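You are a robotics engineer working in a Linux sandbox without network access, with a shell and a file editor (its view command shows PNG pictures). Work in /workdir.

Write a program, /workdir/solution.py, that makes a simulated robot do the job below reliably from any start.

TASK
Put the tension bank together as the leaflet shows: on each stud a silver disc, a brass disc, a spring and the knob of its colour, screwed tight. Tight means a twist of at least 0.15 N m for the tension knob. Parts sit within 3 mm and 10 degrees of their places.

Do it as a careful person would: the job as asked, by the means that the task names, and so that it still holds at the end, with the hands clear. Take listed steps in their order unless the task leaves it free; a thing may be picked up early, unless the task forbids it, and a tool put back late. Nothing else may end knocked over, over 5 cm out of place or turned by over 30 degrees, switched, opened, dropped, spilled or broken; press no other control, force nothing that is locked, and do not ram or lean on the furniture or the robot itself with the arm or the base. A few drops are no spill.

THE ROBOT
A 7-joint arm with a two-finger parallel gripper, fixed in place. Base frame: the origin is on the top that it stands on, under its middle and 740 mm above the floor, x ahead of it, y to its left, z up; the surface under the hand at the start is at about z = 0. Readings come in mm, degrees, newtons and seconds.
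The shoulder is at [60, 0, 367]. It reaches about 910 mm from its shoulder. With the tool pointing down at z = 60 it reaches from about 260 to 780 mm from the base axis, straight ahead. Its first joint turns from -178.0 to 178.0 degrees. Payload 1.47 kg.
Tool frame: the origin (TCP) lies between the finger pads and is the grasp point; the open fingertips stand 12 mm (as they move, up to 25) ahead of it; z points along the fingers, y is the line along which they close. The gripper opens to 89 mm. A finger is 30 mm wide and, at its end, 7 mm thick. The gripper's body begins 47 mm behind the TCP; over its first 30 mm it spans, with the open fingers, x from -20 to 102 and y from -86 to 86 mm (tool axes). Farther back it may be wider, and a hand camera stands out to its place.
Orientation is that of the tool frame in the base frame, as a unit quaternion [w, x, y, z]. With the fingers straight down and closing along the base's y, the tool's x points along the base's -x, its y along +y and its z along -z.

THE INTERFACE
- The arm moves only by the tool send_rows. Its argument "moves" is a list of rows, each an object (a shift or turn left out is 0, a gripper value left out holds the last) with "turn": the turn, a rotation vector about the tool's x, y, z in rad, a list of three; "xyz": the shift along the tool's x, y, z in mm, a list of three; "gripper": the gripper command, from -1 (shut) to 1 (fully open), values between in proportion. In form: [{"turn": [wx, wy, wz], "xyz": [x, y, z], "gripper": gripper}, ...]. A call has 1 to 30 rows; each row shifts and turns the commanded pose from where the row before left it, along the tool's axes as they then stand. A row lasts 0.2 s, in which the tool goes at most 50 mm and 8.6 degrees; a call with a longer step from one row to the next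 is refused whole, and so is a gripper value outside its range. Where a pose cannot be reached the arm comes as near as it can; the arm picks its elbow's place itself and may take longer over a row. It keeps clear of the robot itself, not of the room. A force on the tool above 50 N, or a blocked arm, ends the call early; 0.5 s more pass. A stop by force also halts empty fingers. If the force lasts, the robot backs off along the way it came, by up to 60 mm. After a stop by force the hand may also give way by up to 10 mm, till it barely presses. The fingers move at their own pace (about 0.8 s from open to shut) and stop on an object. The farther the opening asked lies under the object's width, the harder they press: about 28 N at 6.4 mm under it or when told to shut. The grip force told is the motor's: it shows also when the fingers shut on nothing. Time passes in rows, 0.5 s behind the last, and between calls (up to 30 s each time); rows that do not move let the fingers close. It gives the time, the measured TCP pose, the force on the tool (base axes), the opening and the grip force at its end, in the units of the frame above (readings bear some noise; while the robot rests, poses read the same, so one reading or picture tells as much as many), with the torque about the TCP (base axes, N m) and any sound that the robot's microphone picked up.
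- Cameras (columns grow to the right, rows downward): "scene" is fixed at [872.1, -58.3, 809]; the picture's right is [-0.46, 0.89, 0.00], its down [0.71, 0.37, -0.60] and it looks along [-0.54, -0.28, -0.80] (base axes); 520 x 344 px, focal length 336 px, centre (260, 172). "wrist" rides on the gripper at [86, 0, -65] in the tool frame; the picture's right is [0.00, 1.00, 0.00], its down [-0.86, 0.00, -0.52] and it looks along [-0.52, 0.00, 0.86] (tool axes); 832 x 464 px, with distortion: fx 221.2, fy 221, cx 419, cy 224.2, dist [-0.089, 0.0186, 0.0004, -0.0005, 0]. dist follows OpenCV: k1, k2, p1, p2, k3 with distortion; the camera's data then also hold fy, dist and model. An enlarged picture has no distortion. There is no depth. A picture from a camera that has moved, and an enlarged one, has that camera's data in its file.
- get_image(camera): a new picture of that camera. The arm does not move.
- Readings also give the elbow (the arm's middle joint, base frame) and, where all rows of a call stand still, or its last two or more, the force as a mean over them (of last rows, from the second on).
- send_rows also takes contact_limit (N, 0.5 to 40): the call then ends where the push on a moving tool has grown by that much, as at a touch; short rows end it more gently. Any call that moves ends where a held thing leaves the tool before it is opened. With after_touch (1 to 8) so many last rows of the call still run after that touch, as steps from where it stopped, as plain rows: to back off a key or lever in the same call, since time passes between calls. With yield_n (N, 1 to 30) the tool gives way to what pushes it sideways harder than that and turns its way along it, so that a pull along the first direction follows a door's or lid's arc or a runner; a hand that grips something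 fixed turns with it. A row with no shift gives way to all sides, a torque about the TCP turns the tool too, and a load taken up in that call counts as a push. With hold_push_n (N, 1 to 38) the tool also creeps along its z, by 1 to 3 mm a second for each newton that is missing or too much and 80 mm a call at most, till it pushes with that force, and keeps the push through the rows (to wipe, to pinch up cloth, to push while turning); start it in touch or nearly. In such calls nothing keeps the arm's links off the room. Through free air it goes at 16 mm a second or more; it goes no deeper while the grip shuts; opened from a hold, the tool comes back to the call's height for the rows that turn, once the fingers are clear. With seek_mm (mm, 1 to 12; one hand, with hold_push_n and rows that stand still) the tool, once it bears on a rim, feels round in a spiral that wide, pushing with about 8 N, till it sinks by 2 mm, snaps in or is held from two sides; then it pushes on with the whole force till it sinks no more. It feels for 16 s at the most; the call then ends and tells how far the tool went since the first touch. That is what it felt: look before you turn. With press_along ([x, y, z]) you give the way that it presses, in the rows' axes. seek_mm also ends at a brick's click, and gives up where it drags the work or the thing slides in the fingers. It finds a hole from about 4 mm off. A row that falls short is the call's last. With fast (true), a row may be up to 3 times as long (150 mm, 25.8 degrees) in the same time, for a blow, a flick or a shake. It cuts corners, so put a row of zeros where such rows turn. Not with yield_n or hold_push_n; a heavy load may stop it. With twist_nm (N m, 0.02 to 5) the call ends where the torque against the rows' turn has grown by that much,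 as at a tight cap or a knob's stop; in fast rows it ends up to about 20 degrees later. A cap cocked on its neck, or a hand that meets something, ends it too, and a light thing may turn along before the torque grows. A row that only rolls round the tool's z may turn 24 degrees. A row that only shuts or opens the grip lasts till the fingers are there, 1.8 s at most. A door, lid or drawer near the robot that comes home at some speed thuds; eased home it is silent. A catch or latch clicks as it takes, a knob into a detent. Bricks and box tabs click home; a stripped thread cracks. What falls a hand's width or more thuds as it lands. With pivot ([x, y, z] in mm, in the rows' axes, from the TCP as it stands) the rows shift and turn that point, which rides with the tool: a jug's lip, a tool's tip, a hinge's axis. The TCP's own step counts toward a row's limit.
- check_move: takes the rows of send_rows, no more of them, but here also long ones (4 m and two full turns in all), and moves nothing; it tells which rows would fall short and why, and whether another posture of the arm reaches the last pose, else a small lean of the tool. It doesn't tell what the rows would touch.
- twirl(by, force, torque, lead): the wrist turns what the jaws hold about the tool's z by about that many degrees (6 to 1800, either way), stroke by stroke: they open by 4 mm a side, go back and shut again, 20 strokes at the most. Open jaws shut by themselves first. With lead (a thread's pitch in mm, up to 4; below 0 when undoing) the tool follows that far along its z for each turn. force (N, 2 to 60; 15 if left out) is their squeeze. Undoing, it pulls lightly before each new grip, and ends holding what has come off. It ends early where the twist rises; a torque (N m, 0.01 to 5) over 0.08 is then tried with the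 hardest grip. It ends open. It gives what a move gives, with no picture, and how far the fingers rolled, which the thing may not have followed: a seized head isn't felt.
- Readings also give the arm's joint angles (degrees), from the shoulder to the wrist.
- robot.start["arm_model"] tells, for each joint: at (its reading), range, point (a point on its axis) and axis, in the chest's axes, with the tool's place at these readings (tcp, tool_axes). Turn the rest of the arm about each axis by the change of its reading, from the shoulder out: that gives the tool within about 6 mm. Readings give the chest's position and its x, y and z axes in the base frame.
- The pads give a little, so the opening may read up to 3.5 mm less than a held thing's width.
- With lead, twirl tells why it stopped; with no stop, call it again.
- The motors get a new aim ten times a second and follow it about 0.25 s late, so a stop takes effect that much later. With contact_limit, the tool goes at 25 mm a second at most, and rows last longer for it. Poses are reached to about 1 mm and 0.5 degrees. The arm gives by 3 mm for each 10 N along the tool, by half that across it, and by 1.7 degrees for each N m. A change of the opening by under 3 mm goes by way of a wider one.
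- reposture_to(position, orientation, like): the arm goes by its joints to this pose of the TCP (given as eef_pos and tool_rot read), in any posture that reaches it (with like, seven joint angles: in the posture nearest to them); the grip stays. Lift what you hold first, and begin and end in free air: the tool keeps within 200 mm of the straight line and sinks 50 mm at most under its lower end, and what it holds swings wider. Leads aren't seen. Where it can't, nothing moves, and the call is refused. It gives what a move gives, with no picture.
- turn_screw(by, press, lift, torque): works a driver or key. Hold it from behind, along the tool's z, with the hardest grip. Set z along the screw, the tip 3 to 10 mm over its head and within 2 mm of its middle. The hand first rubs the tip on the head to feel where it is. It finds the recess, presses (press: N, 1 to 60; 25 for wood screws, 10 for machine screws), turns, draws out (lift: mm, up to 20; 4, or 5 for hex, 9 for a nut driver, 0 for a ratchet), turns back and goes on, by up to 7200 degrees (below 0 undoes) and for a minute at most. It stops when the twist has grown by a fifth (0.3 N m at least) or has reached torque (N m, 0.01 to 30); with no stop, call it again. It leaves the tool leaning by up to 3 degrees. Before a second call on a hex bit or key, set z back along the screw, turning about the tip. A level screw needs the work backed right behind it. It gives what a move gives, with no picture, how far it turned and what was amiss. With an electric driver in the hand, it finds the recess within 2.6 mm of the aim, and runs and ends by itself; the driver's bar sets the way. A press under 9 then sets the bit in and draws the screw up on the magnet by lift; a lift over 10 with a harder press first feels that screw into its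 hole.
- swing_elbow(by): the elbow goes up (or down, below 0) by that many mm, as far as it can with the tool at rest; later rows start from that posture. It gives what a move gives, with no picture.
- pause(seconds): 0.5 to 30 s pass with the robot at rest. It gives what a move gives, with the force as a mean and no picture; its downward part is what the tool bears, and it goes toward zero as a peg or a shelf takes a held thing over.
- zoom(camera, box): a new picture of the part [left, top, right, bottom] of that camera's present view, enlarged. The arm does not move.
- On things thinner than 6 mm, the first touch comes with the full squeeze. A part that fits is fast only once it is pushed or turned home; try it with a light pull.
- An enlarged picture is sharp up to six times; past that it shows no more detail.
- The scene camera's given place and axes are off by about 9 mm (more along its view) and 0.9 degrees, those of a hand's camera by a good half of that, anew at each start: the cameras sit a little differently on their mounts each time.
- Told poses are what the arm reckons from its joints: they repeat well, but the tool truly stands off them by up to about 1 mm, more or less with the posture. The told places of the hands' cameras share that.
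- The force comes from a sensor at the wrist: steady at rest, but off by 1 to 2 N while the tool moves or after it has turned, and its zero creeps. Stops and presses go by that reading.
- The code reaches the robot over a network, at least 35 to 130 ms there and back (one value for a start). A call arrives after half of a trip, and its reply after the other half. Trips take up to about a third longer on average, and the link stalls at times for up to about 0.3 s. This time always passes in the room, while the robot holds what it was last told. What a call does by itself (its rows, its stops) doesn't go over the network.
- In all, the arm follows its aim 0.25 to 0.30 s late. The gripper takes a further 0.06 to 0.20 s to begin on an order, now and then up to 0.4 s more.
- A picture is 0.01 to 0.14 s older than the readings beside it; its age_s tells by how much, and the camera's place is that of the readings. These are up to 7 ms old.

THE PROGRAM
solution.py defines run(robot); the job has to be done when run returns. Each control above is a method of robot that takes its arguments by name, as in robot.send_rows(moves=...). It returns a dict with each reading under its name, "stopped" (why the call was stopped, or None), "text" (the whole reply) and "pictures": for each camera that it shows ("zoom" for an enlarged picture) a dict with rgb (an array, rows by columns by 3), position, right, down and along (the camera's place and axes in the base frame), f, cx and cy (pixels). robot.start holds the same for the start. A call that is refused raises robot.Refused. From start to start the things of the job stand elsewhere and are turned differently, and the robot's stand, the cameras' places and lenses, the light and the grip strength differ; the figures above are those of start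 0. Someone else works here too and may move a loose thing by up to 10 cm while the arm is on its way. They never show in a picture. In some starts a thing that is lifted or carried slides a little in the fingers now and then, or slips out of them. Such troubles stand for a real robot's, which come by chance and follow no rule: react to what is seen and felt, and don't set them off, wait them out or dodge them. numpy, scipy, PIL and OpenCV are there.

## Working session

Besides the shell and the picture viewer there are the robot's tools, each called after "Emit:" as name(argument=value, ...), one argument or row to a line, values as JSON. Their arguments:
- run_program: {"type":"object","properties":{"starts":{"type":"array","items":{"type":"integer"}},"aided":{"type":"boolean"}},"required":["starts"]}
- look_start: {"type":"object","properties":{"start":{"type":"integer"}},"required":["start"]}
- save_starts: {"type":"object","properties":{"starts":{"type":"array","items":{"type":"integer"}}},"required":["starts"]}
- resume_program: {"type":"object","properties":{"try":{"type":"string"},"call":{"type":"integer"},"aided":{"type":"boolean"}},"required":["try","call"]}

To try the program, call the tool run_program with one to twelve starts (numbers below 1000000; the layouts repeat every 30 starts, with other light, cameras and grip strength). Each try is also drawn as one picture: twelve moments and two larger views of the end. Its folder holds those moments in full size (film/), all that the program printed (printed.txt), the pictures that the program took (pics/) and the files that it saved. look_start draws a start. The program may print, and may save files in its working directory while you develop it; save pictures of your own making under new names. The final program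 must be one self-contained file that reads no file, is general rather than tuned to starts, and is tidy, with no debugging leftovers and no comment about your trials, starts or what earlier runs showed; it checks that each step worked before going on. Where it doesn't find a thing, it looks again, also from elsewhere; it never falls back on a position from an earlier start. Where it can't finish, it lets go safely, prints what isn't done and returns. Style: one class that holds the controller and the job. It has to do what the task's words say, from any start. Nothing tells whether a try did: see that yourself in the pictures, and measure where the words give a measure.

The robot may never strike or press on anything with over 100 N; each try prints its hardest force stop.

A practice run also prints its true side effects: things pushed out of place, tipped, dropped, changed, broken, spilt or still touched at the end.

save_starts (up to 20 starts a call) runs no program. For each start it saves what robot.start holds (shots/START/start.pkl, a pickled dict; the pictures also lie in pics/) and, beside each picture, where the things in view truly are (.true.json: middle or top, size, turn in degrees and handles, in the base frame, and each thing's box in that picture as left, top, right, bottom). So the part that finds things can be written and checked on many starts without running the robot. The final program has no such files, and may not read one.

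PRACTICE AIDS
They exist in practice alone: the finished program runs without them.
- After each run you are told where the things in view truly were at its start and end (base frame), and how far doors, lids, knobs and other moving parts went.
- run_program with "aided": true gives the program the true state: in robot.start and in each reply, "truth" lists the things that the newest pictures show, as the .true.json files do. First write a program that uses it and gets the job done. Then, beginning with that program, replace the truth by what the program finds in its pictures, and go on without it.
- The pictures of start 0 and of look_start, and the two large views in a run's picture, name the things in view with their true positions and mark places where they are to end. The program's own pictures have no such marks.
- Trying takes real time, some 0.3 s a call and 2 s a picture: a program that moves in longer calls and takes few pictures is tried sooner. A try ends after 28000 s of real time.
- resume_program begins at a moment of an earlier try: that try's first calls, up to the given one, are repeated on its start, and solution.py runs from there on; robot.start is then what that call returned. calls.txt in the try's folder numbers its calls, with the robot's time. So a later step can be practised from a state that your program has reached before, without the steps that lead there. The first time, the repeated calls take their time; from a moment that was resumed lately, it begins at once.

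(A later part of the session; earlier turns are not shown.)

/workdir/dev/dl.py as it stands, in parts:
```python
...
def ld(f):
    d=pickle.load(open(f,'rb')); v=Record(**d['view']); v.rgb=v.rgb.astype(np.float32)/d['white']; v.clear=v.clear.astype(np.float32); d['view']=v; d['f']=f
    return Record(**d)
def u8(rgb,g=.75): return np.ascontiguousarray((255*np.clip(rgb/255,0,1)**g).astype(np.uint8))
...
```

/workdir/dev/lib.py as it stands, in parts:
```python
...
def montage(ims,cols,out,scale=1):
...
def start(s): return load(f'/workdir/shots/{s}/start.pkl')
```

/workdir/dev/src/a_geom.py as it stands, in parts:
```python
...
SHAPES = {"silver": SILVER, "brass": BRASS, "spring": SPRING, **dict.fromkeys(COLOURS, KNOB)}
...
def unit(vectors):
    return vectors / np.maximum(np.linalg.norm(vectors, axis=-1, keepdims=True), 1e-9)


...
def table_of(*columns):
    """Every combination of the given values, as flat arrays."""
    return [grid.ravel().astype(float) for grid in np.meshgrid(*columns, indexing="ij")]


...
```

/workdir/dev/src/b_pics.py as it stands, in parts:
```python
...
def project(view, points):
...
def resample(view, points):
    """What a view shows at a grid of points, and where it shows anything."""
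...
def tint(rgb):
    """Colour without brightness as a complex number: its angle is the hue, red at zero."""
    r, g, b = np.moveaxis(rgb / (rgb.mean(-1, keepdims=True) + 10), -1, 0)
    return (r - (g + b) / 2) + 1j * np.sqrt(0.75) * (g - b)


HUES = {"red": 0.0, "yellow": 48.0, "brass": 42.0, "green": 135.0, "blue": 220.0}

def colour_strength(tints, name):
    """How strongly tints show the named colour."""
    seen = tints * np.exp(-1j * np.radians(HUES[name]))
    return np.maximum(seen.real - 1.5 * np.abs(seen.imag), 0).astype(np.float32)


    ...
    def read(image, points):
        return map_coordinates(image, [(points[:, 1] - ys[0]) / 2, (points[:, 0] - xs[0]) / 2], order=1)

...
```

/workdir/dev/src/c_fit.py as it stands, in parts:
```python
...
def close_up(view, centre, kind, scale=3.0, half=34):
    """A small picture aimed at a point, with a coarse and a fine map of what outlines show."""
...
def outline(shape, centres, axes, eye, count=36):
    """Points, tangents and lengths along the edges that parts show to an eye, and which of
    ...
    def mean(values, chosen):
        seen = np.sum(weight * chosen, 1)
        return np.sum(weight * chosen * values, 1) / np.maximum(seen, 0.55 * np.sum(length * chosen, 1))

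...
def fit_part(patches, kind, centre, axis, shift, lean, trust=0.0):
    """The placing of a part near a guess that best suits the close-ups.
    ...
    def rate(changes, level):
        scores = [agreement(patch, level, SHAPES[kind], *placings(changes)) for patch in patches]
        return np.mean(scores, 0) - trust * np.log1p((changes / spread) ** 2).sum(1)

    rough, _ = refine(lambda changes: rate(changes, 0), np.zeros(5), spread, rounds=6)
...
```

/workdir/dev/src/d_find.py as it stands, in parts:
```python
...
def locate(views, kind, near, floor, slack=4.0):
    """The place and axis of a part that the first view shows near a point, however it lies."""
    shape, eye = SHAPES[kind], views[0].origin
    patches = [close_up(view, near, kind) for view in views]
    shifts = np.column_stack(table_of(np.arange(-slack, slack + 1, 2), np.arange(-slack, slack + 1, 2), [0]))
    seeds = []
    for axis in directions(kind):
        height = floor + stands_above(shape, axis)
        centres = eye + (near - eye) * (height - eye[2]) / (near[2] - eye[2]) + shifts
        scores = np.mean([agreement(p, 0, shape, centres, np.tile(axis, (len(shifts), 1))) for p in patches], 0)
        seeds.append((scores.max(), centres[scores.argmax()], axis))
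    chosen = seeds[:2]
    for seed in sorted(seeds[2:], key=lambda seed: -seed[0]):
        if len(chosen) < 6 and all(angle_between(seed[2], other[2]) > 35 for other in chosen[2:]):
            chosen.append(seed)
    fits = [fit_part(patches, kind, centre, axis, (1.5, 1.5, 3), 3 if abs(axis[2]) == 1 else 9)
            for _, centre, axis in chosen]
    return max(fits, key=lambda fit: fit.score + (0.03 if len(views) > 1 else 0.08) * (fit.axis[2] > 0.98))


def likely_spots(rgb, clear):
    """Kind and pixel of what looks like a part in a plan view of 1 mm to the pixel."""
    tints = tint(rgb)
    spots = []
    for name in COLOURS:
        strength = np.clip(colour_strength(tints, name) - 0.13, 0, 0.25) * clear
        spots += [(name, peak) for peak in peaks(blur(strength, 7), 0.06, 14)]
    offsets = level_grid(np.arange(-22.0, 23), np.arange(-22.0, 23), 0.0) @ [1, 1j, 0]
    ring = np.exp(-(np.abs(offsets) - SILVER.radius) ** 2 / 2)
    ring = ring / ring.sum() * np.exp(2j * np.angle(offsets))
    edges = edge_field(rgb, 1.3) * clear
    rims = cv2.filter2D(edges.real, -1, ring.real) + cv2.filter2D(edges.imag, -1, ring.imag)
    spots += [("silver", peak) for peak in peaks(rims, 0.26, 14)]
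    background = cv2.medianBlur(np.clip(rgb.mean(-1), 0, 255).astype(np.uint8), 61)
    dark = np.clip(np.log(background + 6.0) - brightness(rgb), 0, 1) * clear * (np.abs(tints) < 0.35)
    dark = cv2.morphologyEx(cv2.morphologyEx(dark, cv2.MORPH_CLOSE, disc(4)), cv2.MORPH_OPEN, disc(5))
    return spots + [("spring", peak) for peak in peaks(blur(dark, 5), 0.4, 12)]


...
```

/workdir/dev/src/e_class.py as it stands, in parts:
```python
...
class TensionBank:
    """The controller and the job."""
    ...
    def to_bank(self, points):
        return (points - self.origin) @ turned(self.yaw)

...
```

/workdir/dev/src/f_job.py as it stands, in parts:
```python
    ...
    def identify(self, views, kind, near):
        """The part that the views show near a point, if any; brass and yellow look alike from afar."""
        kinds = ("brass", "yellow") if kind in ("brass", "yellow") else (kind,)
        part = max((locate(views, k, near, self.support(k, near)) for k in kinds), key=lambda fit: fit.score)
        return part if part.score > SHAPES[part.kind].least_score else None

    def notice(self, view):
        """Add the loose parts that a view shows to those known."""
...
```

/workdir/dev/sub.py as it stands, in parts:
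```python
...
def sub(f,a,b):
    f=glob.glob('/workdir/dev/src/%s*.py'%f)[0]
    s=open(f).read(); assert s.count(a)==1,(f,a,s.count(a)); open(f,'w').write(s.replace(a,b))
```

```bash
cd /workdir && cat dev/src/f_job.py
```

```text
    def measure_leaflet(self):
        """Narrow the room kept free for the leaflet to where its edges are seen."""
        self.face(self.to_room([0, 220, 120]), 380, tilt=50, heading=self.yaw + 90)
        view = self.look()
        fine = edge_field(view.rgb, 1.0) * view.clear
        share = (np.arange(30) + 0.5) / 30
        corners = np.array([[-1, 0, 0], [1, 0, 0], [1, 0, 1], [-1, 0, 1]]) * [LEAFLET_WIDTH / 2, 0, LEAFLET_LENGTH]
        sides = np.roll(corners, -1, 0) - corners
        border = (corners[:, None] + share[:, None] * sides[:, None]).reshape(-1, 3)
        ahead = border + np.repeat(unit(sides), len(share), 0)

        def rate(guesses, edges):
            axes = np.swapaxes(self.leaflet_axes(guesses[:, 2], guesses[:, 3]), 1, 2)
            origins = (guesses[:, :3] * [1, 1, 0])[:, None]
            pixels, ends = (project(view, self.to_room(p @ axes + origins)) @ [1, 1j] for p in (border, ahead))
            normals = 1j * (ends - pixels) / np.abs(ends - pixels)
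            return (pick_pixels(edges, pixels) * np.conj(normals) ** 2).real.mean(1)

        rough = blur_field(fine, 2.5)
        guesses = np.column_stack(table_of(np.arange(-70, 71, 6), np.arange(150, 176, 5), np.arange(-4, 5, 2), [27]))
        fits = [refine(lambda g: rate(g, fine), guess, (3, 3, 1, 1))
                for guess in guesses[np.argsort(-rate(guesses, rough))[:8]]]
        (x, y, yaw, lean), score = max(fits, key=lambda fit: fit[1])
        self.leaflet_score = score
        if score > 0.4:
            self.leaflet = Record(origin=np.array([x, y, 0]), yaw=yaw, lean=lean, width=LEAFLET_WIDTH + 8)

    def identify(self, views, kind, near):
        """The part that the views show near a point, if any; brass and yellow look alike from afar."""
        kinds = ("brass", "yellow") if kind in ("brass", "yellow") else (kind,)
        part = max((locate(views, k, near, self.support(k, near)) for k in kinds), key=lambda fit: fit.score)
        return part if part.score > SHAPES[part.kind].least_score else None

    def notice(self, view):
        """Add the loose parts that a view shows to those known."""
        hidden = [LABELS[k] + box_points((-17, 17, -9, 9, 0, 1), 40) for k in range(len(LABELS))]
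        for x, stack in zip(STUD_X, self.stacks):
            if stack:
                top = SHAPES[stack[-1]].seat + 2 * SHAPES[stack[-1]].half
                hidden.append(box_points((x - 17, x + 17, -17, 17, PLATE_TOP, top + 2), 60))
        grid = self.to_room(level_grid(np.arange(-470.0, 470), np.arange(-390.0, 340), 17.0))
        rgb, clear = resample(masked(view, map(self.to_room, hidden)), grid)
        inside = cv2.erode(clear.astype(np.uint8), disc(6)) > 0
        for kind, pixel in likely_spots(rgb, clear):
            point = grid[pixel]
            sight = np.linspace(point, view.origin, 40)[:-2]
            if (inside[pixel] and unit(view.origin - point)[2] > 0.62 and self.furniture_distance(sight).min() > 4
                    and not self.parts_near(point, 17)):
                part = self.identify([view], kind, point)
                if part and not self.parts_near(part.centre, 15):
                    self.parts.append(part)

    def parts_near(self, point, distance):
        return [part for part in self.parts if np.linalg.norm((part.centre - point)[:2]) < distance]

    def forget(self, part):
        self.parts = [other for other in self.parts if other is not part]

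    def scan(self, point, distance=300, twist=0.0):
        try:
            self.face(point * [1, 1, 0] + 10 * UP, distance, twist, tilt=10)
        except Setback:
            return
        self.notice(self.look())

    def survey(self):
        for x, y in ((-260, 110), (0, 20), (260, 110), (250, -190), (0, -190), (-250, -190)):
            self.scan(self.to_room([x, y, 0]))

    def choose(self, kind):
        """The best known part of a kind; where none is known, look closer and from other sides."""
        places = [self.to_room([x, y, 0]) for y in (0, -200, 180) for x in (0, -180, 180, 340, -340)]
        while True:
            for wanted in (kind, {"brass": "yellow", "yellow": "brass"}.get(kind)):
                fitting = [part for part in self.parts if part.kind == wanted and (wanted == kind or not part.sure)]
                if fitting:
                    return max(fitting, key=lambda part: part.score - 0.1 * part.tries + 0.1 * part.axis[2])
            if not places:
                raise Missing(f"found no loose {NAMES[kind]}")
            self.scan(places.pop(0), 220, twist=40 * (len(places) % 3 - 1))

    def examine(self, part):
        """Look at a part from above and bring what is known of it up to date; return that view."""
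        self.face(part.centre, 175)
        view = self.look(part.centre, 60)
        seen = self.identify([view], part.kind, part.centre)
        if seen is None:
            self.forget(part)
            self.notice(view)
            self.scan(part.centre, 260)
            raise Setback(f"a {NAMES[part.kind]} is not where it was")
        part.kind, part.centre, part.axis, part.sure = seen.kind, seen.centre, seen.axis, True
        self.notice(view)
        self.settle(part, 12.0)
        return view

    def settle(self, part, doubt):
        """Stand a nearly level part level on its support, if that is within doubt of its measured height."""
        if abs(part.axis[2]) > np.cos(np.radians(11)):
            part.axis = UP * np.sign(part.axis[2])
            height = self.support(part.kind, part.centre) + SHAPES[part.kind].half
            if abs(height - part.centre[2]) < doubt:
                part.centre = np.array([*part.centre[:2], height])
                return True
        return False

    # ------------------------------------------------------------ picking up

    def grasps(self, part, favour):
        """Ways to take a part as (pose, opening), the best first; favour is a pose to stay like."""
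        shape, side = SHAPES[part.kind], bearing(part.centre)
        if abs(part.axis[2]) > 0.98:
            twists = np.append(np.arange(-150, 151, 15), favour[3] - side)
        else:
            across = np.degrees(np.arctan2(part.axis[1], part.axis[0])) - side
            twists = np.append(wrap(across + np.add.outer([0, 180], [0, -7, 7])), favour[3] - side)
        twists, tilts, shifts, depths = table_of(twists, np.arange(-35, 66, 5), [0, -5, 5, -8, 8, -11, 11],
                                                 [7, 6, 4.5, 3, 2, 1])
        axes, tip = tool_axes(side + twists, tilts), fingertip(2 * shape.radius)
        poses = poses_with(np.column_stack([shifts, 0 * shifts, tip - depths]),
                           part.centre + shape.grip * part.axis, side + twists, tilts)
        edge = np.column_stack(table_of([-15, 0, 15], np.outer([-1, 1], shape.radius + np.array([0, 15])), [tip]))
        edge = edge @ np.swapaxes(axes, 1, 2) + poses[:, None, :3]
        held_axes = part.axis @ axes
        usable = (within_reach(poses) & (np.min(edge[..., 2] - self.ground(edge), 1) > 1.2)
                  & (np.abs(held_axes[:, 1]) < 0.16))
        cost = (((tilts - 3) / 22) ** 2 + ((upright_tilt(held_axes) - 3) / 25) ** 2
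                + (twists / 90) ** 2 * (1 + (tilts / 20) ** 2) + (shifts / 10) ** 2 + 0.15 * (7 - depths) ** 2
                + (held_axes[:, 1] / 0.1) ** 2 + 1.5 * (np.abs(poses - favour)[:, 3:].max(1) > 1))
        chosen = np.flatnonzero(usable)[np.argsort(cost[usable])][:1200]
        for spare, margin, count in ((18, 4.0, 12), (18, 0.0, 40), (10, 0.0, 1200)):
            for pose in poses[chosen[:count]]:
                width = 2 * shape.radius
                if (self.clearance(pose[None], width, width + spare + 2 * margin, part) >= 0
                        and self.clearance(np.linspace(pose, raised(pose, 90), 5), width, width + spare, part) >= 0):
                    yield pose, width + spare

    def approach(self, part):
        """Choose a grasp and wait just over it; tell whether that took a move."""
        for _, (pose, opening) in zip(range(25), self.grasps(part, self.pose)):
            over = raised(pose, 38)
            if np.linalg.norm((over - self.pose)[:3]) < 12 and np.abs(over - self.pose)[3:].max() < 1:
                return pose, opening, False
            way = self.route(over, opening, [pose])
            if way:
                self.set_opening(opening)
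                self.travel(way)
                return pose, opening, True
        raise Setback(f"found no way to take a {NAMES[part.kind]}")

    def pick(self, kind):
        part = self.choose(kind)
        part.tries += 1
        from_above = self.examine(part)
        if part.kind != kind:
            raise Setback(f"what looked like a {NAMES[kind]} is a {NAMES[part.kind]}")
        pose, opening, moved = self.approach(part)
        for _ in range(4):
            view = self.look(part.centre, 40)
            seen = locate([view, from_above], kind, part.centre, self.support(kind, part.centre), slack=6)
            if seen.score < SHAPES[kind].least_score:
                raise Setback(f"a {NAMES[kind]} has moved")
            part.centre, part.axis = seen.centre, seen.axis
            if self.settle(part, 5.0):
                seen = fit_part([close_up(view, part.centre, kind)], kind, part.centre, part.axis, (1.5, 1.5, 0), 0)
                part.centre = seen.centre
            pose, opening, moved = self.approach(part)
            if not moved:
                break
        if opening != self.opening:
            self.set_opening(opening)
        self.move(raised(pose, 24))
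        if not self.move(pose, step=2.5, touch=4) and self.pose[2] > pose[2] + 2.5:
            raise Setback(f"a finger touched something on the way down to a {NAMES[kind]}")
        width = self.set_opening(0)
        at, axes = tool_reading(self.reply)
        if not 2 * SHAPES[kind].radius - (8 if kind == "spring" else 3) < width < 2 * SHAPES[kind].radius + 2:
            self.set_opening(opening)
            raise Setback(f"the fingers did not close across a {NAMES[kind]}")
        self.forget(part)
        self.held = Record(kind=kind, width=width, centre=(part.centre - at) @ axes * [1, 0, 1],
                           axis=unit(part.axis @ axes * [1, 0, 1]))
        self.move(raised(self.pose, 8), step=4)

    # ------------------------------------------------------------ putting down

    def check_hold(self):
        if self.reply["gripper_width"] < self.held.width - 6:
            raise Setback(f"a {NAMES[self.held.kind]} slipped out")

    def study_hold(self, view):
        """Measure how the part lies in the fingers."""
        held, (at, axes) = self.held, view.tool
        patch = close_up(view, at + axes @ held.centre, held.kind)
        patch.origin, patch.axes = (patch.origin - at) @ axes, axes.T @ patch.axes
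        fits = [fit_part([patch], held.kind, held.centre, held.axis, (0.8, 0.5, 0.6), 2, trust=0.01)]
        for slide, swing in zip(*table_of([0, 4], [-50, -25, 0, 25, 50])):
            axis = Rotation.from_euler("y", swing, degrees=True).apply(held.axis)
            fits.append(fit_part([patch], held.kind, held.centre - slide * UP @ axes, axis, (2.5, 0.5, 2.5), 8))
            fits[-1].score -= 0.06
        best = max(fits, key=lambda fit: fit.score)
        self.hold_fits = fits
        if best.score < SHAPES[held.kind].least_score - 0.12:
            raise Setback(f"cannot see how a {NAMES[held.kind]} lies in the fingers")
        held.centre, held.axis = best.centre, best.axis

    def stud_shift(self, view, index):
        """How far a stud stands from its reckoned place as seen from this posture, by the nearest label."""
        for k in np.argsort(np.abs(np.arange(len(LABELS)) - index)):
            expected = self.to_room(LABELS[k])
            seen = spot_label(view, expected, turned(self.yaw), COLOURS[k])
            if seen is not None and np.linalg.norm(seen - expected) < 3:
                return seen - expected
        return np.zeros(3)

    def over_stud(self, index, foot, heading, tilt):
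        """The pose in which the held part's foot is at a height on a stud's line."""
        middle = self.stud(index, foot + SHAPES[self.held.kind].half)
        return poses_with(self.held.centre, middle, [heading], [tilt])[0]

    def release_height(self, index, heading, tilt):
        """The lowest that the held part can be brought on a stud with room to open the fingers."""
        held = self.held
        lowest = THREAD_START + 1 if held.kind in COLOURS else SHAPES[held.kind].seat + 1.5
        for foot in np.arange(lowest, THREAD_START + 2.1, 1.0):
            pose = self.over_stud(index, foot, heading, tilt)
            if self.clearance(pose[None], held.width, held.width + 14, self.stacks[index]) >= 0:
                return foot
        return None

    def carry_to_stud(self, index):
        """Hold the part upright over a stud; tell whether that can be done."""
        tilt, side = upright_tilt(self.held.axis), bearing(self.stud(index, 0))
        if not -38 < tilt < 48:
            return False
        options = []
        for twist in np.arange(-90, 91, 15.0):
            foot = self.release_height(index, side + twist, tilt)
            if foot is not None:
                options.append((foot / 3 + (twist / 60) ** 2 * (1 + (tilt / 15) ** 2), side + twist, foot))
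        for _, heading, foot in sorted(options):
            way = self.route(self.over_stud(index, 105, heading, tilt), self.held.width,
                             [self.over_stud(index, foot, heading, tilt)])
            if way:
                self.travel(way)
                return True
        return False

    def thread_on(self, index):
        """Lower the held part on to a stud and let go; tell whether it could be held upright there."""
        for attempt in range(5):
            if attempt == 0 or abs(upright_tilt(self.held.axis) - self.pose[4]) > 6:
                if not self.carry_to_stud(index):
                    return False
            self.check_hold()
            view = self.look(self.stud(index, 60), 62)
            self.study_hold(view)
            heading, tilt = self.pose[3], upright_tilt(self.held.axis)
            if abs(tilt - self.pose[4]) > 6:
                continue
            tilt = self.pose[4] if abs(tilt - self.pose[4]) < 2.5 else tilt
            foot = self.release_height(index, heading, tilt) or THREAD_START + 1
            self.shift = np.r_[self.stud_shift(view, index), 0, 0]
            goal = self.over_stud(index, foot, heading, tilt) + self.shift
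            self.move(raised(goal, STUD_TOP + 5 - foot), step=20)
            self.check_hold()
            if (self.move(raised(goal, THREAD_START + 2 - foot), step=1.5, touch=3.5)
                    or self.pose[2] - goal[2] + foot < THREAD_START + 3):
                self.move(goal, step=3, touch=5)
                self.check_hold()
                self.set_opening(self.held.width + 14)
                self.held = None
                self.move(raised(goal, 105 - foot))
                return True
            self.move(raised(goal, 105 - foot))
        raise Setback(f"a {NAMES[self.held.kind]} would not go on to its stud")

    def set_down(self):
        """Stand the held part on a free piece of the mat, as nearly upright as the hand can turn it."""
        held, shape = self.held, SHAPES[self.held.kind]
        wish = upright_tilt(held.axis)
        xs, ys, twists, eased = table_of(np.arange(-360, 361, 30), [-150, -120, -90, 90], [0, -45, 45], [0, 3, 6, 10, 20, 40])
        spots = self.to_room(np.column_stack([xs, ys, 0 * xs]))
        tilts = np.clip(wish, -44 + eased, 72 - eased)
        headings = bearing(spots) + twists
        spots[:, 2] = MAT_TOP + stands_above(shape, tool_axes(headings, tilts) @ held.axis)
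        poses = poses_with(held.centre, spots, headings, tilts)
        things = self.uprights(None)
        room = (np.linalg.norm(spots[:, None, :2] - things[:, :2], axis=-1) - things[:, 2]).min(1)
        room = np.minimum(room, box_distance(self.to_bank(spots), PLATE))
        radius = np.linalg.norm((spots - SHOULDER)[:, :2], axis=1)
        cost = np.abs(tilts - wish) / 2 + np.abs(twists) / 30 + np.abs(radius - 520) / 80 - np.minimum(room, 70) / 12
        usable = within_reach(poses) & (room > 35) & (radius < 680)
        for pose in poses[usable][np.argsort(cost[usable])][:400]:
            drop = next((d for d in (0.5, 2, 4, 6) if self.clearance(raised(pose, d)[None], held.width, held.width + 14) >= 0), None)
            way = drop and self.route(raised(pose, 25), held.width, [pose])
            if way:
                self.travel(way)
                self.move(raised(pose, drop), step=2.5, touch=4)
                self.set_opening(held.width + 14)
                at, axes = tool_reading(self.reply)
                self.held = None
                self.move(raised(self.pose, 50), step=15)
                self.scan(at + axes @ held.centre, 200)
                return
        raise Setback(f"found no free place for a {NAMES[held.kind]}")

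    def sits(self, view, kind, index, foot):
        """Whether a view shows a part level on a stud with its foot at a height."""
        centre = self.stud(index, foot + SHAPES[kind].half)
        seen = fit_part([close_up(view, centre, kind)], kind, centre, UP, (1, 1, 1), 2, trust=0.005)
        self.seat_fit = seen
        return (seen.score > SHAPES[kind].least_score - 0.08 and np.linalg.norm(seen.centre - centre) < 4
                and angle_between(seen.axis, UP) < 10)

    def confirm(self, kind, index, foot):
        """Check a part's place on a stud from where the hand is and, failing that, from other sides."""
        centre = self.stud(index, foot)
        for twist in (None, 50, -50):
            if twist is not None:
                self.face(centre, 170, twist, tilt=-15)
            if self.sits(self.look(centre, 40), kind, index, foot):
                return True
        return False

    # ------------------------------------------------------------ the job

    def tighten(self, index):
        """Screw a knob down until it holds the twist asked for."""
        heading = bearing(self.stud(index, 0))
        grip = np.r_[self.stud(index, THREAD_START + 4 + fingertip(2 * KNOB.radius)), heading, 0]
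        way = self.route(raised(grip, 40), 44, [grip])
        if way is None:
            raise Setback("found no way to a knob on its stud")
        self.set_opening(44)
        self.travel(way)
        grip[:3] += self.stud_shift(self.look(self.stud(index, 40), 62), index)
        if not self.move(grip, step=4, touch=5):
            raise Setback("a finger touched a knob on its stud")
        for _ in range(4):
            self.reply = self.robot.twirl(by=1200, force=15, torque=0.28, lead=1.0)
            self.adopt_reading()
            if self.reply["stopped"]:
                break
        twist = self.felt_twist(np.r_[grip[:2], self.pose[2], heading, 0])
        self.move(raised(self.pose, 45))
        if twist < 0.19 or not self.confirm(COLOURS[index], index, KNOB.seat):
            raise Setback(f"the {NAMES[COLOURS[index]]} is not tight yet")

    def felt_twist(self, pose):
        """Grip a knob, turn it on little by little, and return the twist that it holds."""
        self.move(pose)
        self.set_opening(0)
        twists = [0.0]
        while len(twists) < 12 and np.mean(twists[-2:]) < 0.21:
            self.move(self.pose - [0, 0, 0, 2, 0])
            twists.append(self.reply["wrist_torque"][2])
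        self.twists = twists
        self.set_opening(44)
        self.adopt_reading()
        return np.mean(twists[-2:])

    def recover(self):
        """After a setback: get clear, put down what is held, and look for what has fallen."""
        where = self.pose[:3]
        self.move(raised(self.pose, max(TRAVEL_HEIGHT - self.pose[2], 0)))
        if self.held and self.reply["gripper_width"] > self.held.width - 6:
            self.set_down()
        elif self.held:
            self.held = None
            self.set_opening(50)
            self.scan(where, 260)

    def attempt(self, step, *arguments, tries=10):
        """Repeat a step until it works; tell whether it did."""
        for _ in range(tries):
            try:
                if step(*arguments) is not False:
                    return True
            except (Setback, self.robot.Refused) as setback:
                print(f"Setback: {setback}")
                if isinstance(setback, Missing):
                    return False
                try:
                    self.recover()
                except (Setback, self.robot.Refused) as further:
                    print(f"Setback: {further}")
        return False

    def mount(self, kind, index):
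        """Bring one part on to a stud; a part that lay wrong is only stood up this time."""
        if not self.held:
            self.pick(kind)
        if not self.thread_on(index):
            self.set_down()
            return False
        if not self.confirm(kind, index, THREAD_START if kind in COLOURS else SHAPES[kind].seat):
            self.scan(self.stud(index, 0), 220)
            raise Setback(f"a {NAMES[kind]} is not on its stud")
        self.stacks[index].append(kind)
        return True

    def prepare(self):
        self.find_bank()
        self.calibrate()
        self.measure_leaflet()
        self.survey()

    def work(self):
        undone = []
        if not self.attempt(self.prepare, tries=3):
            print("Not done: the bank was not found, so nothing is assembled.")
            return
        for layer, name in enumerate(("silver", "brass", "spring", None)):
            for index, colour in enumerate(COLOURS):
                kind = name or colour
                if len(self.stacks[index]) < layer or not self.attempt(self.mount, kind, index):
                    undone.append(f"no {NAMES[kind]} on the {colour} stud")
                elif kind in COLOURS and not self.attempt(self.tighten, index, tries=3):
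                    undone.append(f"the {NAMES[kind]} is not tight")
        self.move(raised(self.pose, max(200 - self.pose[2], 0)))
        print("Not done: " + "; ".join(undone) if undone else "The tension bank is assembled and tight.")


def run(robot):
    TensionBank(robot).work()
```

```bash
cd /workdir && cat dev/src/z_dev.py dev/dl.py dev/t_survey.py dev/mk.sh dev/lg.sh dev/sub.py
```

```text
import pickle, time, traceback
np.set_printoptions(precision=2,suppress=True,linewidth=200)
def log(*a):
    with open('log.txt','a') as f: print(*a,file=f)
def J(a,n=1): return '['+' '.join('%.*f'%(n,v) for v in np.ravel(a))+']'
def P(p): return '%s %s ax%s s%.2f'%(p.kind,J(p.centre),J(p.axis,2),p.score if hasattr(p,'score') else 0)
class Spy:
    def __init__(s,r): s.r=r; s.start=r.start; s.truth=None; s.Refused=r.Refused; s.n=0
    def __getattr__(s,n):
        def f(**k):
            s.n+=1
            try: o=getattr(s.r,n)(**k)
            except Exception as e: log('REFUSED',n,e); raise
            if o.get('pictures'): s.truth=o.get('truth')
            if n=='check_move':
                if 'every row' not in o['text']: log('  check',o['text'][:160])
            elif 'eef_pos' in o:
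                x=' | '.join(l for l in o['text'].split('\n') if not l.startswith(('t:','eef_pos','tool_rot','force:','wrist_torque','gripper_width','finger_force','joint angles','elbow:','chest','joints allow','mean force')))
                log('  #%d %s t%.0f'%(s.n,n,o['t']),J(o['eef_pos']),'q',J(o['joint angles'],0),'w%.1f'%o['gripper_width'],'F',J(o['force']),x[:260])
            return o
        return f
class Dev(TensionBank):
    n=0
    def look(s,centre=None,half=45.):
        import sys
        v=super().look(centre,half); s.n+=1; tag=sys._getframe(1).f_code.co_name
        d=dict(vars(v)); d['rgb']=np.clip(v.rgb*s.white+.5,0,255).astype(np.uint8); d['clear']=v.clear.astype(bool)
        pickle.dump(dict(view=d,white=s.white,tag=tag,centre=centre,truth=s.robot.truth,origin=s.origin,yaw=s.yaw,pose=s.pose,q=s.reply['joint angles'],width=s.reply['gripper_width'],held=s.held and vars(s.held),stacks=s.stacks,parts=[vars(p) for p in s.parts],leaflet=vars(s.leaflet),call=s.robot.n,cam=(s.camera_origin,s.camera_axes)),open('v%03d.pkl'%s.n,'wb'))
        log(' pic',s.n,tag,J(s.pose,0))
        return v
    def calibrate(s): super().calibrate(); log('BANK',J(s.origin),'%.2f'%s.yaw,J(s.camera_origin),'%.2f'%s.misfit)
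    def measure_leaflet(s): super().measure_leaflet(); log('LEAF',vars(s.leaflet),s.leaflet_score)
    def survey(s):
        super().survey(); log('SURVEY',sorted(p.kind for p in s.parts))
        for p in s.parts: log('   ',P(p))
    def examine(s,p): v=super().examine(p); log('A',P(p)); return v
    def approach(s,p): r=super().approach(p); log('GRASP',P(p),J(r[0]),r[1:]); return r
    def mount(s,k,i): log('MOUNT',k,i); return super().mount(k,i)
    def set_down(s): log('SETDOWN',P(s.held)); return super().set_down()
    def study_hold(s,v):
        b=P(s.held)
        try: super().study_hold(v)
        finally: log('HOLD',b,'->',P(s.held),J([f.score for f in s.hold_fits],2))
    def stud_shift(s,v,i): r=super().stud_shift(v,i); log('SHIFT',J(r,2)); return r
    def sits(s,v,k,i,f): r=super().sits(v,k,i,f); log('SITS',r,k,J(s.seat_fit.centre-s.stud(i,f+SHAPES[k].half)),'%.0f %.2f'%(angle_between(s.seat_fit.axis,UP),s.seat_fit.score)); return r
    def felt_twist(s,p): r=super().felt_twist(p); log('TWIST',J(s.twists,2)); return r
    def recover(s): log('SETBACK',traceback.format_exc().strip().split('\n')[-1]); super().recover()
def run(robot):
    Dev(Spy(robot)).work()
import sys; sys.path.insert(0,'/workdir/dev')
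import lib, glob, pickle, time
from lib import montage
exec(''.join(open('/workdir/dev/src/%s.py'%n).read() for n in ('a_geom','b_pics','c_fit','d_find','e_class','f_job') if glob.glob('/workdir/dev/src/%s.py'%n)))
np.set_printoptions(precision=2,suppress=True,linewidth=200)
def ld(f):
    d=pickle.load(open(f,'rb')); v=Record(**d['view']); v.rgb=v.rgb.astype(np.float32)/d['white']; v.clear=v.clear.astype(np.float32); d['view']=v; d['f']=f
    return Record(**d)
def u8(rgb,g=.75): return np.ascontiguousarray((255*np.clip(rgb/255,0,1)**g).astype(np.uint8))
def shown(v):
    im=u8(v.rgb); c=np.asarray(v.clear)>.5; e=cv2.morphologyEx(c.astype(np.uint8),cv2.MORPH_GRADIENT,disc(1))>0; im[e]=(255,0,0); return im
exec(open('/workdir/dev/dl.py').read())
def one(r):
    s=int(r.split('start')[1]); D=[ld(f) for f in sorted(glob.glob(r+'/v*.pkl'))[:16]]
    c=TensionBank(Record(start=lib.start(s%30))); d=[d for d in D if d.tag in('leaf','measure_leaflet')][0]; c.origin,c.yaw=d.origin,d.yaw
    c.face=lambda *a,**k:None; c.look=lambda:d.view; c.measure_leaflet(); t=time.time()
    T={}
    for d in D:
        if d.tag=='scan':
            c.notice(d.view)
            for u in d.truth or lib.truth(s):
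                if any(k in u['name'] for k in('disc','spring','knob')): T[tuple(u['centre'])]=u
    o='%d leaf %s %.1f %.1f sc %.2f  n=%d t%.0f'%(s,c.leaflet.origin,c.leaflet.yaw,c.leaflet.lean,c.leaflet_score,len(c.parts),time.time()-t)
    for k,u in T.items():
        p=c.parts_near(np.array(k),10)
        if not p: o+='\n   MISS %s %s'%(u['name'],k); continue
        p=p[0]; c.forget(p); e=p.centre-k
        if np.hypot(*e[:2])>3.5 or {'silver':'lower','brass':'upper','spring':'spring'}.get(p.kind,'knob') not in u['name']: o+='\n   off %s %s %s %s %.2f'%(u['name'],p.kind,e,p.axis,p.score)
    for p in c.parts: o+='\n   FALSE %s %s %.2f'%(p.kind,c.to_bank(p.centre),p.score)
    return o
if __name__=='__main__':
    from multiprocessing import Pool
    cv2.setNumThreads(1)
    with Pool(2) as p: print('\n'.join(p.map(one,sorted(glob.glob(sys.argv[1])),1)))
cd /workdir; cat dev/src/{a_geom,b_pics,c_fit,d_find,e_class,f_job}.py ${1:+dev/src/$1.py} > solution.py; python3 -c "import solution"; python3 -m pyflakes solution.py 2>/dev/null; date
#!/bin/bash
d=$(ls -d /workdir/runs/* | tail -1); echo $d
sed -e 's/ rv \[[^]]*\]//; s/ mean force.*//; s/ st None//; s/; the commanded pose now.*//; s/ q \[[^]]*\]//; s/.name.: //g; s/, .foot_top_z.//g' $d/log.txt | cut -c1-${1:-330}
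import glob
def sub(f,a,b):
    f=glob.glob('/workdir/dev/src/%s*.py'%f)[0]
    s=open(f).read(); assert s.count(a)==1,(f,a,s.count(a)); open(f,'w').write(s.replace(a,b))
```

```bash
cd /workdir && export OMP_NUM_THREADS=1 OPENBLAS_NUM_THREADS=1 && python3 - <<'E'
exec(open('/workdir/dev/sub.py').read())
sub('d_find','''    fits = [fit_part(patches, kind, centre, axis, (1.5, 1.5, 3), 3 if abs(axis[2]) == 1 else 9)
            for _, centre, axis in chosen]
    return max(fits, key=lambda fit: fit.score + (0.03 if len(views) > 1 else 0.08) * (fit.axis[2] > 0.98))
''','''    rise, level_lean, bonus = (3, 3, 0.03) if len(views) > 1 else (0, 0, 0.08)
    fits = [fit_part(patches, kind, centre, axis, (1.5, 1.5, rise), level_lean if abs(axis[2]) == 1 else 9, 0.004)
            for _, centre, axis in chosen]
    return max(fits, key=lambda fit: fit.score + bonus * (fit.axis[2] > 0.98))
''')
E
ls runs; time python3 dev/t_survey.py 'runs/01[12]_*'
```

```text
002_start1
004_start0
005_start21
006_start21
007_start21
008_start21
009_start21
010_start21
011_start29
012_start32
012_start35
012_start39
012_start44
012_start48
012_start53
012_start55
012_start56
29 leaf [ -6.23 163.29   0.  ] -0.9 28.2 sc 0.52  n=16 t15
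   off cone spring spring [0.58 5.15 1.74] [-0.47 -0.19 -0.86] 0.57
   off cone spring spring [-2.06  5.69  1.74] [ 0.46 -0.24 -0.86] 0.55
   off upper tension disc yellow [-7.76  0.32  2.62] [ 0.76 -0.03  0.64] 0.61
32 leaf [ -5.6 158.6   0. ] -0.4 28.6 sc 0.52  n=18 t14
   off upper tension disc yellow [-5.25  6.21  2.62] [ 0.44 -0.67  0.6 ] 0.69
   FALSE silver [-115.66   47.73   34.36] 0.56
   FALSE silver [-135.61  -26.62   14.36] 0.67
35 leaf [-15.1  151.96   0.  ] -0.1 28.3 sc 0.50  n=16 t13
   off cone spring spring [-4.34  2.6   1.74] [-0.27 -0.48 -0.83] 0.56
   off tension knob yellow [-3.55 -2.15  0.  ] [0. 0. 1.] 0.73
39 leaf [ 32.92 156.69   0.  ] -0.5 28.6 sc 0.51  n=16 t13
   off upper tension disc yellow [-7.25 -2.29  2.62] [0.83 0.11 0.55] 0.64
44 leaf [-21.48 150.49   0.  ] -0.3 28.6 sc 0.53  n=16 t12
   off cone spring spring [4.06 5.71 1.74] [-0.19 -0.55 -0.81] 0.55
   off tension knob green [ 0.25  3.77 -0.  ] [-0. -0.  1.] 0.57
48 leaf [ -5.74 156.93   0.  ] -0.4 28.5 sc 0.53  n=16 t13
   off upper tension disc brass [-2.35  2.85 -0.6 ] [-0.  0.  1.] 0.58
   off cone spring spring [1.05 5.24 0.  ] [-0. -0.  1.] 0.56
   off cone spring spring [ 3.66  0.2  -1.6 ] [-0.72 -0.68 -0.14] 0.54
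   off tension knob yellow [-0.03  5.26  0.  ] [-0. -0.  1.] 0.74
   off tension knob green [ 1.55  4.26 -0.  ] [-0. -0.  1.] 0.61
53 leaf [  3.53 155.63   0.  ] 0.4 28.8 sc 0.50  n=16 t12
   off cone spring spring [ 9.22 -0.86  4.36] [ 0.62 -0.75 -0.23] 0.58
   off upper tension disc silver [1.72 0.69 5.31] [0.1  0.15 0.98] 0.82
55 leaf [ 35.43 159.01   0.  ] -0.2 28.7 sc 0.53  n=16 t12
   off cone spring spring [-0.    4.86  1.74] [-0.4  -0.25 -0.88] 0.58
56 leaf [-55.92 155.79   0.  ] 0.9 28.2 sc 0.50  n=17 t12
   FALSE silver [-116.73   44.64   36.31] 0.42
real	1m7.051s
user	1m58.959s
sys	0m1.504s
```

```bash
cd /workdir && export OMP_NUM_THREADS=1 OPENBLAS_NUM_THREADS=1 && cat > dev/t_col.py <<'E'
exec(open('/workdir/dev/dl.py').read())
out={'lower':[], 'upper':[]}; ims=[]
for r in sorted(glob.glob(sys.argv[1])):
    s=int(r.split('start')[1])
    for f in sorted(glob.glob(r+'/v*.pkl')):
        d=ld(f)
        if d.tag in('calibrate','find_bank','views') or not d.truth: continue
        for u in d.truth:
            if 'disc' not in u['name']: continue
            c=np.array(u['centre'],float); v=d.view
            if unit(v.origin-c)[2]<.62: continue
            rr,aa=table_of([7,10,13],np.arange(0,360,15)); pts=c+np.column_stack([rr*np.cos(np.radians(aa)),rr*np.sin(np.radians(aa)),0*rr+1.5])
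            rgb,cl=resample(v,pts.reshape(3,-1,3))
            if cl.mean()<.95: continue
            t=tint(rgb); st=np.median(colour_strength(t,'brass'))
            out[u['name'].split()[0]].append((st,s,d.tag,np.median(rgb.mean(-1)),np.degrees(np.angle(t.mean()))))
for k,v in out.items():
    v.sort(); print(k,len(v)); print(np.percentile([x[0] for x in v],[0,1,5,25,50,75,95,99,100])); print([('%.2f'%x[0],x[1],x[2],int(x[3]),int(x[4])) for x in (v[:8] if k=='upper' else v[-8:])])
E
python3 dev/t_col.py 'runs/01[12]_*'
```

```text
lower 274
[0.   0.   0.   0.   0.   0.   0.01 0.08 0.11]
[('0.03', 55, 'cal', 83, 56), ('0.03', 55, 'cal', 80, 56), ('0.04', 56, 'A lower tension disc', 73, 42), ('0.07', 39, 'cal', 101, 48), ('0.08', 39, 'cal', 96, 43), ('0.08', 39, 'cal', 101, 47), ('0.10', 39, 'cal', 99, 43), ('0.11', 56, 'cal', 115, 46)]
upper 237
[0.   0.1  0.21 0.69 0.78 0.81 0.84 0.85 0.92]
[('0.00', 39, 'scan', 231, 75), ('0.07', 44, 'scan', 231, 65), ('0.10', 56, 'A upper tension disc', 217, 65), ('0.10', 39, 'A upper tension disc', 215, 64), ('0.12', 39, 'A upper tension disc', 204, 63), ('0.12', 44, 'A upper tension disc', 223, 64), ('0.15', 44, 'scan', 220, 62), ('0.16', 39, 'scan', 211, 60)]
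```

```bash
cd /workdir && export OMP_NUM_THREADS=1 OPENBLAS_NUM_THREADS=1 && cat > dev/t_col2.py <<'E'
exec(open('/workdir/dev/dl.py').read())
out=[]
for r in sorted(glob.glob(sys.argv[1])):
    s=int(r.split('start')[1])
    for f in sorted(glob.glob(r+'/v*.pkl')):
        d=ld(f)
        if d.tag in('calibrate','find_bank','views','cal') or not d.truth: continue
        for u in d.truth:
            if 'disc' not in u['name']: continue
            c=np.array(u['centre'],float); v=d.view
            if unit(v.origin-c)[2]<.62: continue
            rr,aa=table_of([7,10,13],np.arange(0,360,15)); pts=c+np.column_stack([rr*np.cos(np.radians(aa)),rr*np.sin(np.radians(aa)),0*rr+1.5])
            rgb,cl=resample(v,pts.reshape(3,-1,3))
            if cl.mean()<.95: continue
            t=tint(rgb); cs=colour_strength(t,'brass')
            out.append((u['name'][0],np.median(cs),np.percentile(cs,85),np.median(np.abs(t)),np.median((t*np.exp(-1j*np.radians(52))).real),s,d.tag,u8(close_up(v,c,'brass',2,26).rgb,1)))
U=sorted([o for o in out if o[0]=='u'],key=lambda o:o[1]); L=sorted([o for o in out if o[0]=='l'],key=lambda o:-o[4])
for o in U[:16]+L[:8]: print(o[0],'%.2f %.2f %.2f %.2f'%o[1:5],o[5:7])
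montage([o[-1] for o in U[:16]+L[:8]],8,'dev/m.png',1.2)
E
python3 dev/t_col2.py 'runs/01[12]_*'
```

```text
u 0.00 0.04 0.17 0.16 (39, 'scan')
u 0.07 0.09 0.25 0.24 (44, 'scan')
u 0.10 0.19 0.36 0.35 (56, 'A upper tension disc')
u 0.10 0.19 0.31 0.30 (39, 'A upper tension disc')
u 0.12 0.21 0.33 0.32 (39, 'A upper tension disc')
u 0.12 0.17 0.36 0.35 (44, 'A upper tension disc')
u 0.15 0.19 0.38 0.37 (44, 'scan')
u 0.16 0.35 0.40 0.39 (39, 'scan')
u 0.17 0.20 0.22 0.22 (32, 'scan')
u 0.18 0.24 0.20 0.20 (32, 'A upper tension disc')
u 0.18 0.21 0.35 0.35 (53, 'scan')
u 0.18 0.28 0.40 0.39 (44, 'A upper tension disc')
u 0.22 0.40 0.45 0.44 (44, 'A tension knob')
u 0.23 0.25 0.31 0.31 (29, 'scan')
u 0.23 0.27 0.35 0.35 (48, 'scan')
u 0.24 0.30 0.43 0.43 (55, 'scan')
l 0.04 0.07 0.04 0.04 (56, 'A lower tension disc')
l 0.01 0.03 0.03 0.02 (56, 'scan')
l 0.01 0.02 0.02 0.02 (44, 'scan')
l 0.00 0.02 0.02 0.02 (56, 'scan')
l 0.01 0.02 0.02 0.01 (39, 'scan')
l 0.00 0.02 0.02 0.01 (56, 'scan')
l 0.00 0.01 0.01 0.01 (56, 'scan')
l 0.00 0.01 0.02 0.01 (32, 'scan')
```

View /workdir/dev/m.png

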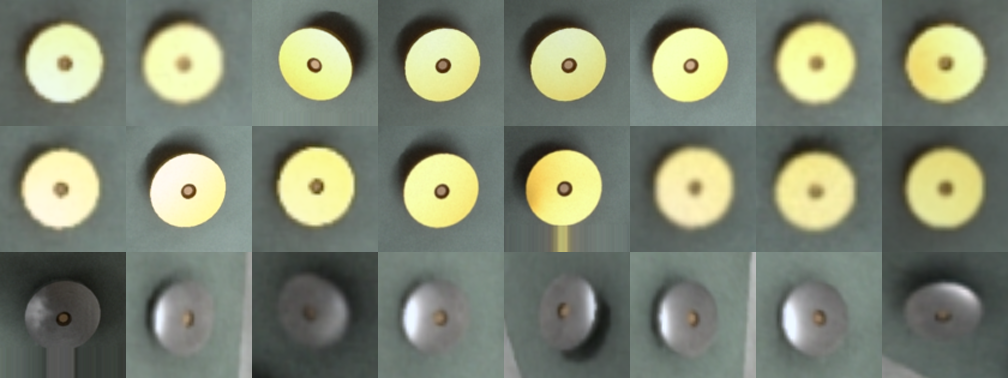

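```bash
cd /workdir && export OMP_NUM_THREADS=1 OPENBLAS_NUM_THREADS=1 && python3 - <<'E'
exec(open('/workdir/dev/sub.py').read())
sub('b_pics','"brass": 42.0','"brass": 49.0')
sub('d_find','''def likely_spots(''','''def looks_yellow(view, centre):
    """Whether a disc is of brass, which keeps some of its colour even in a glare."""
    tints = tint(close_up(view, centre, "silver", scale=1.0, half=9).rgb)
    return np.median((tints * np.exp(-1j * np.radians(HUES["brass"]))).real) > 0.09


def likely_spots(''')
sub('f_job','''        return part if part.score >''','''        if kind == "silver" and any(looks_yellow(view, part.centre) for view in views):
            return self.identify(views, "brass", near)
        return part if part.score >''')
E
cat > dev/t_false.py <<'E'
exec(open('/workdir/dev/dl.py').read())
def draw(v,p,half=34):
    pt=close_up(v,p.centre,p.kind,3,half); im=u8(pt.rgb)
    pts,_,sh,_=outline(SHAPES[p.kind],p.centre[None],p.axis[None],v.origin)
    for x,y in project(pt,pts[0][sh[0]]): cv2.circle(im,(int(round(x)),int(round(y))),0,(255,0,0),1)
    return im
if __name__=='__main__':
  ims=[]
  for r in ('runs/012_start32','runs/012_start56'):
    s=int(r.split('start')[1]); D=[ld(f) for f in sorted(glob.glob(r+'/v*.pkl'))[:16]]
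    c=TensionBank(Record(start=lib.start(s%30))); d=[d for d in D if d.tag in('leaf','measure_leaflet')][0]; c.origin,c.yaw=d.origin,d.yaw
    for d in D:
        if d.tag=='scan':
            n=len(c.parts); c.notice(d.view)
            for p in c.parts[n:]:
                if p.kind=='silver': ims.append(draw(d.view,p)); print(c.to_bank(p.centre),p.axis,p.score)
  montage(ims,6,'dev/m.png',.9)
E
python3 dev/t_false.py
```

```text
[-260.18   18.73   18.5 ] [0. 0. 1.] 0.6808339435477345
[-195.39   83.76   18.5 ] [-0. -0.  1.] 0.7285307366298677
[-260.28   83.67   18.5 ] [ 0. -0.  1.] 0.7280867407561805
[-195.41   18.61   18.5 ] [ 0. -0.  1.] 0.61757964195281
[-115.66   47.73   34.36] [ 0.66  0.72 -0.22] 0.5582068118105981
[-135.61  -26.62   14.36] [-0.47  0.47 -0.75] 0.6689623167194421
[-260.93   18.44   18.5 ] [-0.  0.  1.] 0.612120140415821
[-196.97   20.08   22.36] [ 0.31  0.31 -0.9 ] 0.6602457510088365
[-260.64   83.34   18.5 ] [0. 0. 1.] 0.6164098442521609
[-195.5    83.29   18.5 ] [ 0. -0.  1.] 0.6298993876672626
[-116.73   44.64   36.31] [-0.98 -0.01  0.22] 0.4229527360208164
```

View /workdir/dev/m.png

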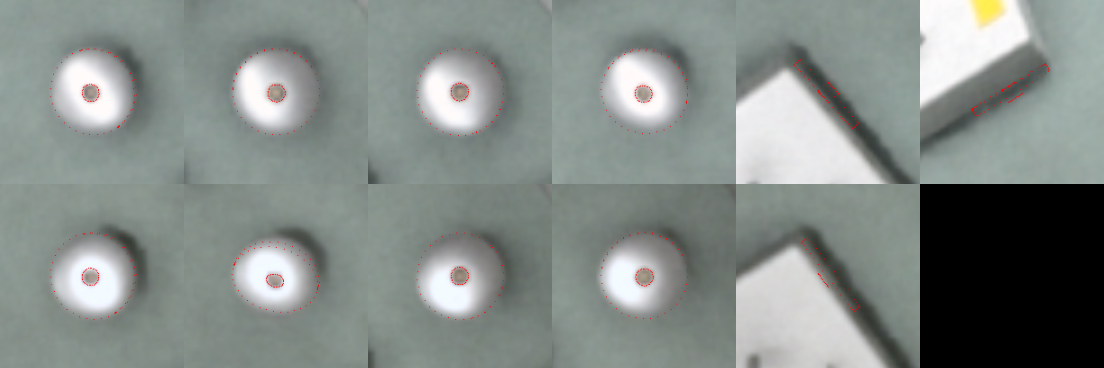

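```bash
cd /workdir && export OMP_NUM_THREADS=1 OPENBLAS_NUM_THREADS=1 && python3 - <<'E'
exec(open('/workdir/dev/sub.py').read())
sub('c_fit','''        return np.mean(scores, 0) - trust * np.log1p((changes / spread) ** 2).sum(1)
''','''        strays = (changes / spread) ** 2
        return np.mean(scores, 0) - trust * np.log1p(strays).sum(1) - 0.02 * np.maximum(strays[:, 3:].sum(1) - 7, 0)
''')
E
python3 dev/t_survey.py 'runs/01[12]_*' | grep -v ' off '; bash dev/mk.sh z_dev
```

```text
29 leaf [ -6.23 163.29   0.  ] -0.9 28.2 sc 0.52  n=16 t12
32 leaf [ -5.6 158.6   0. ] -0.4 28.6 sc 0.52  n=17 t11
   FALSE silver [-135.62  -26.62   14.36] 0.67
35 leaf [-15.1  151.96   0.  ] -0.1 28.3 sc 0.50  n=16 t11
39 leaf [ 32.92 156.69   0.  ] -0.5 28.6 sc 0.51  n=16 t12
44 leaf [-21.48 150.49   0.  ] -0.3 28.6 sc 0.53  n=16 t10
48 leaf [ -5.74 156.93   0.  ] -0.4 28.5 sc 0.53  n=16 t12
53 leaf [  3.53 155.63   0.  ] 0.4 28.8 sc 0.50  n=16 t12
55 leaf [ 35.43 159.01   0.  ] -0.2 28.7 sc 0.53  n=16 t12
56 leaf [-55.92 155.79   0.  ] 0.9 28.2 sc 0.50  n=16 t11
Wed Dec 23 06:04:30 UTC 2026
```

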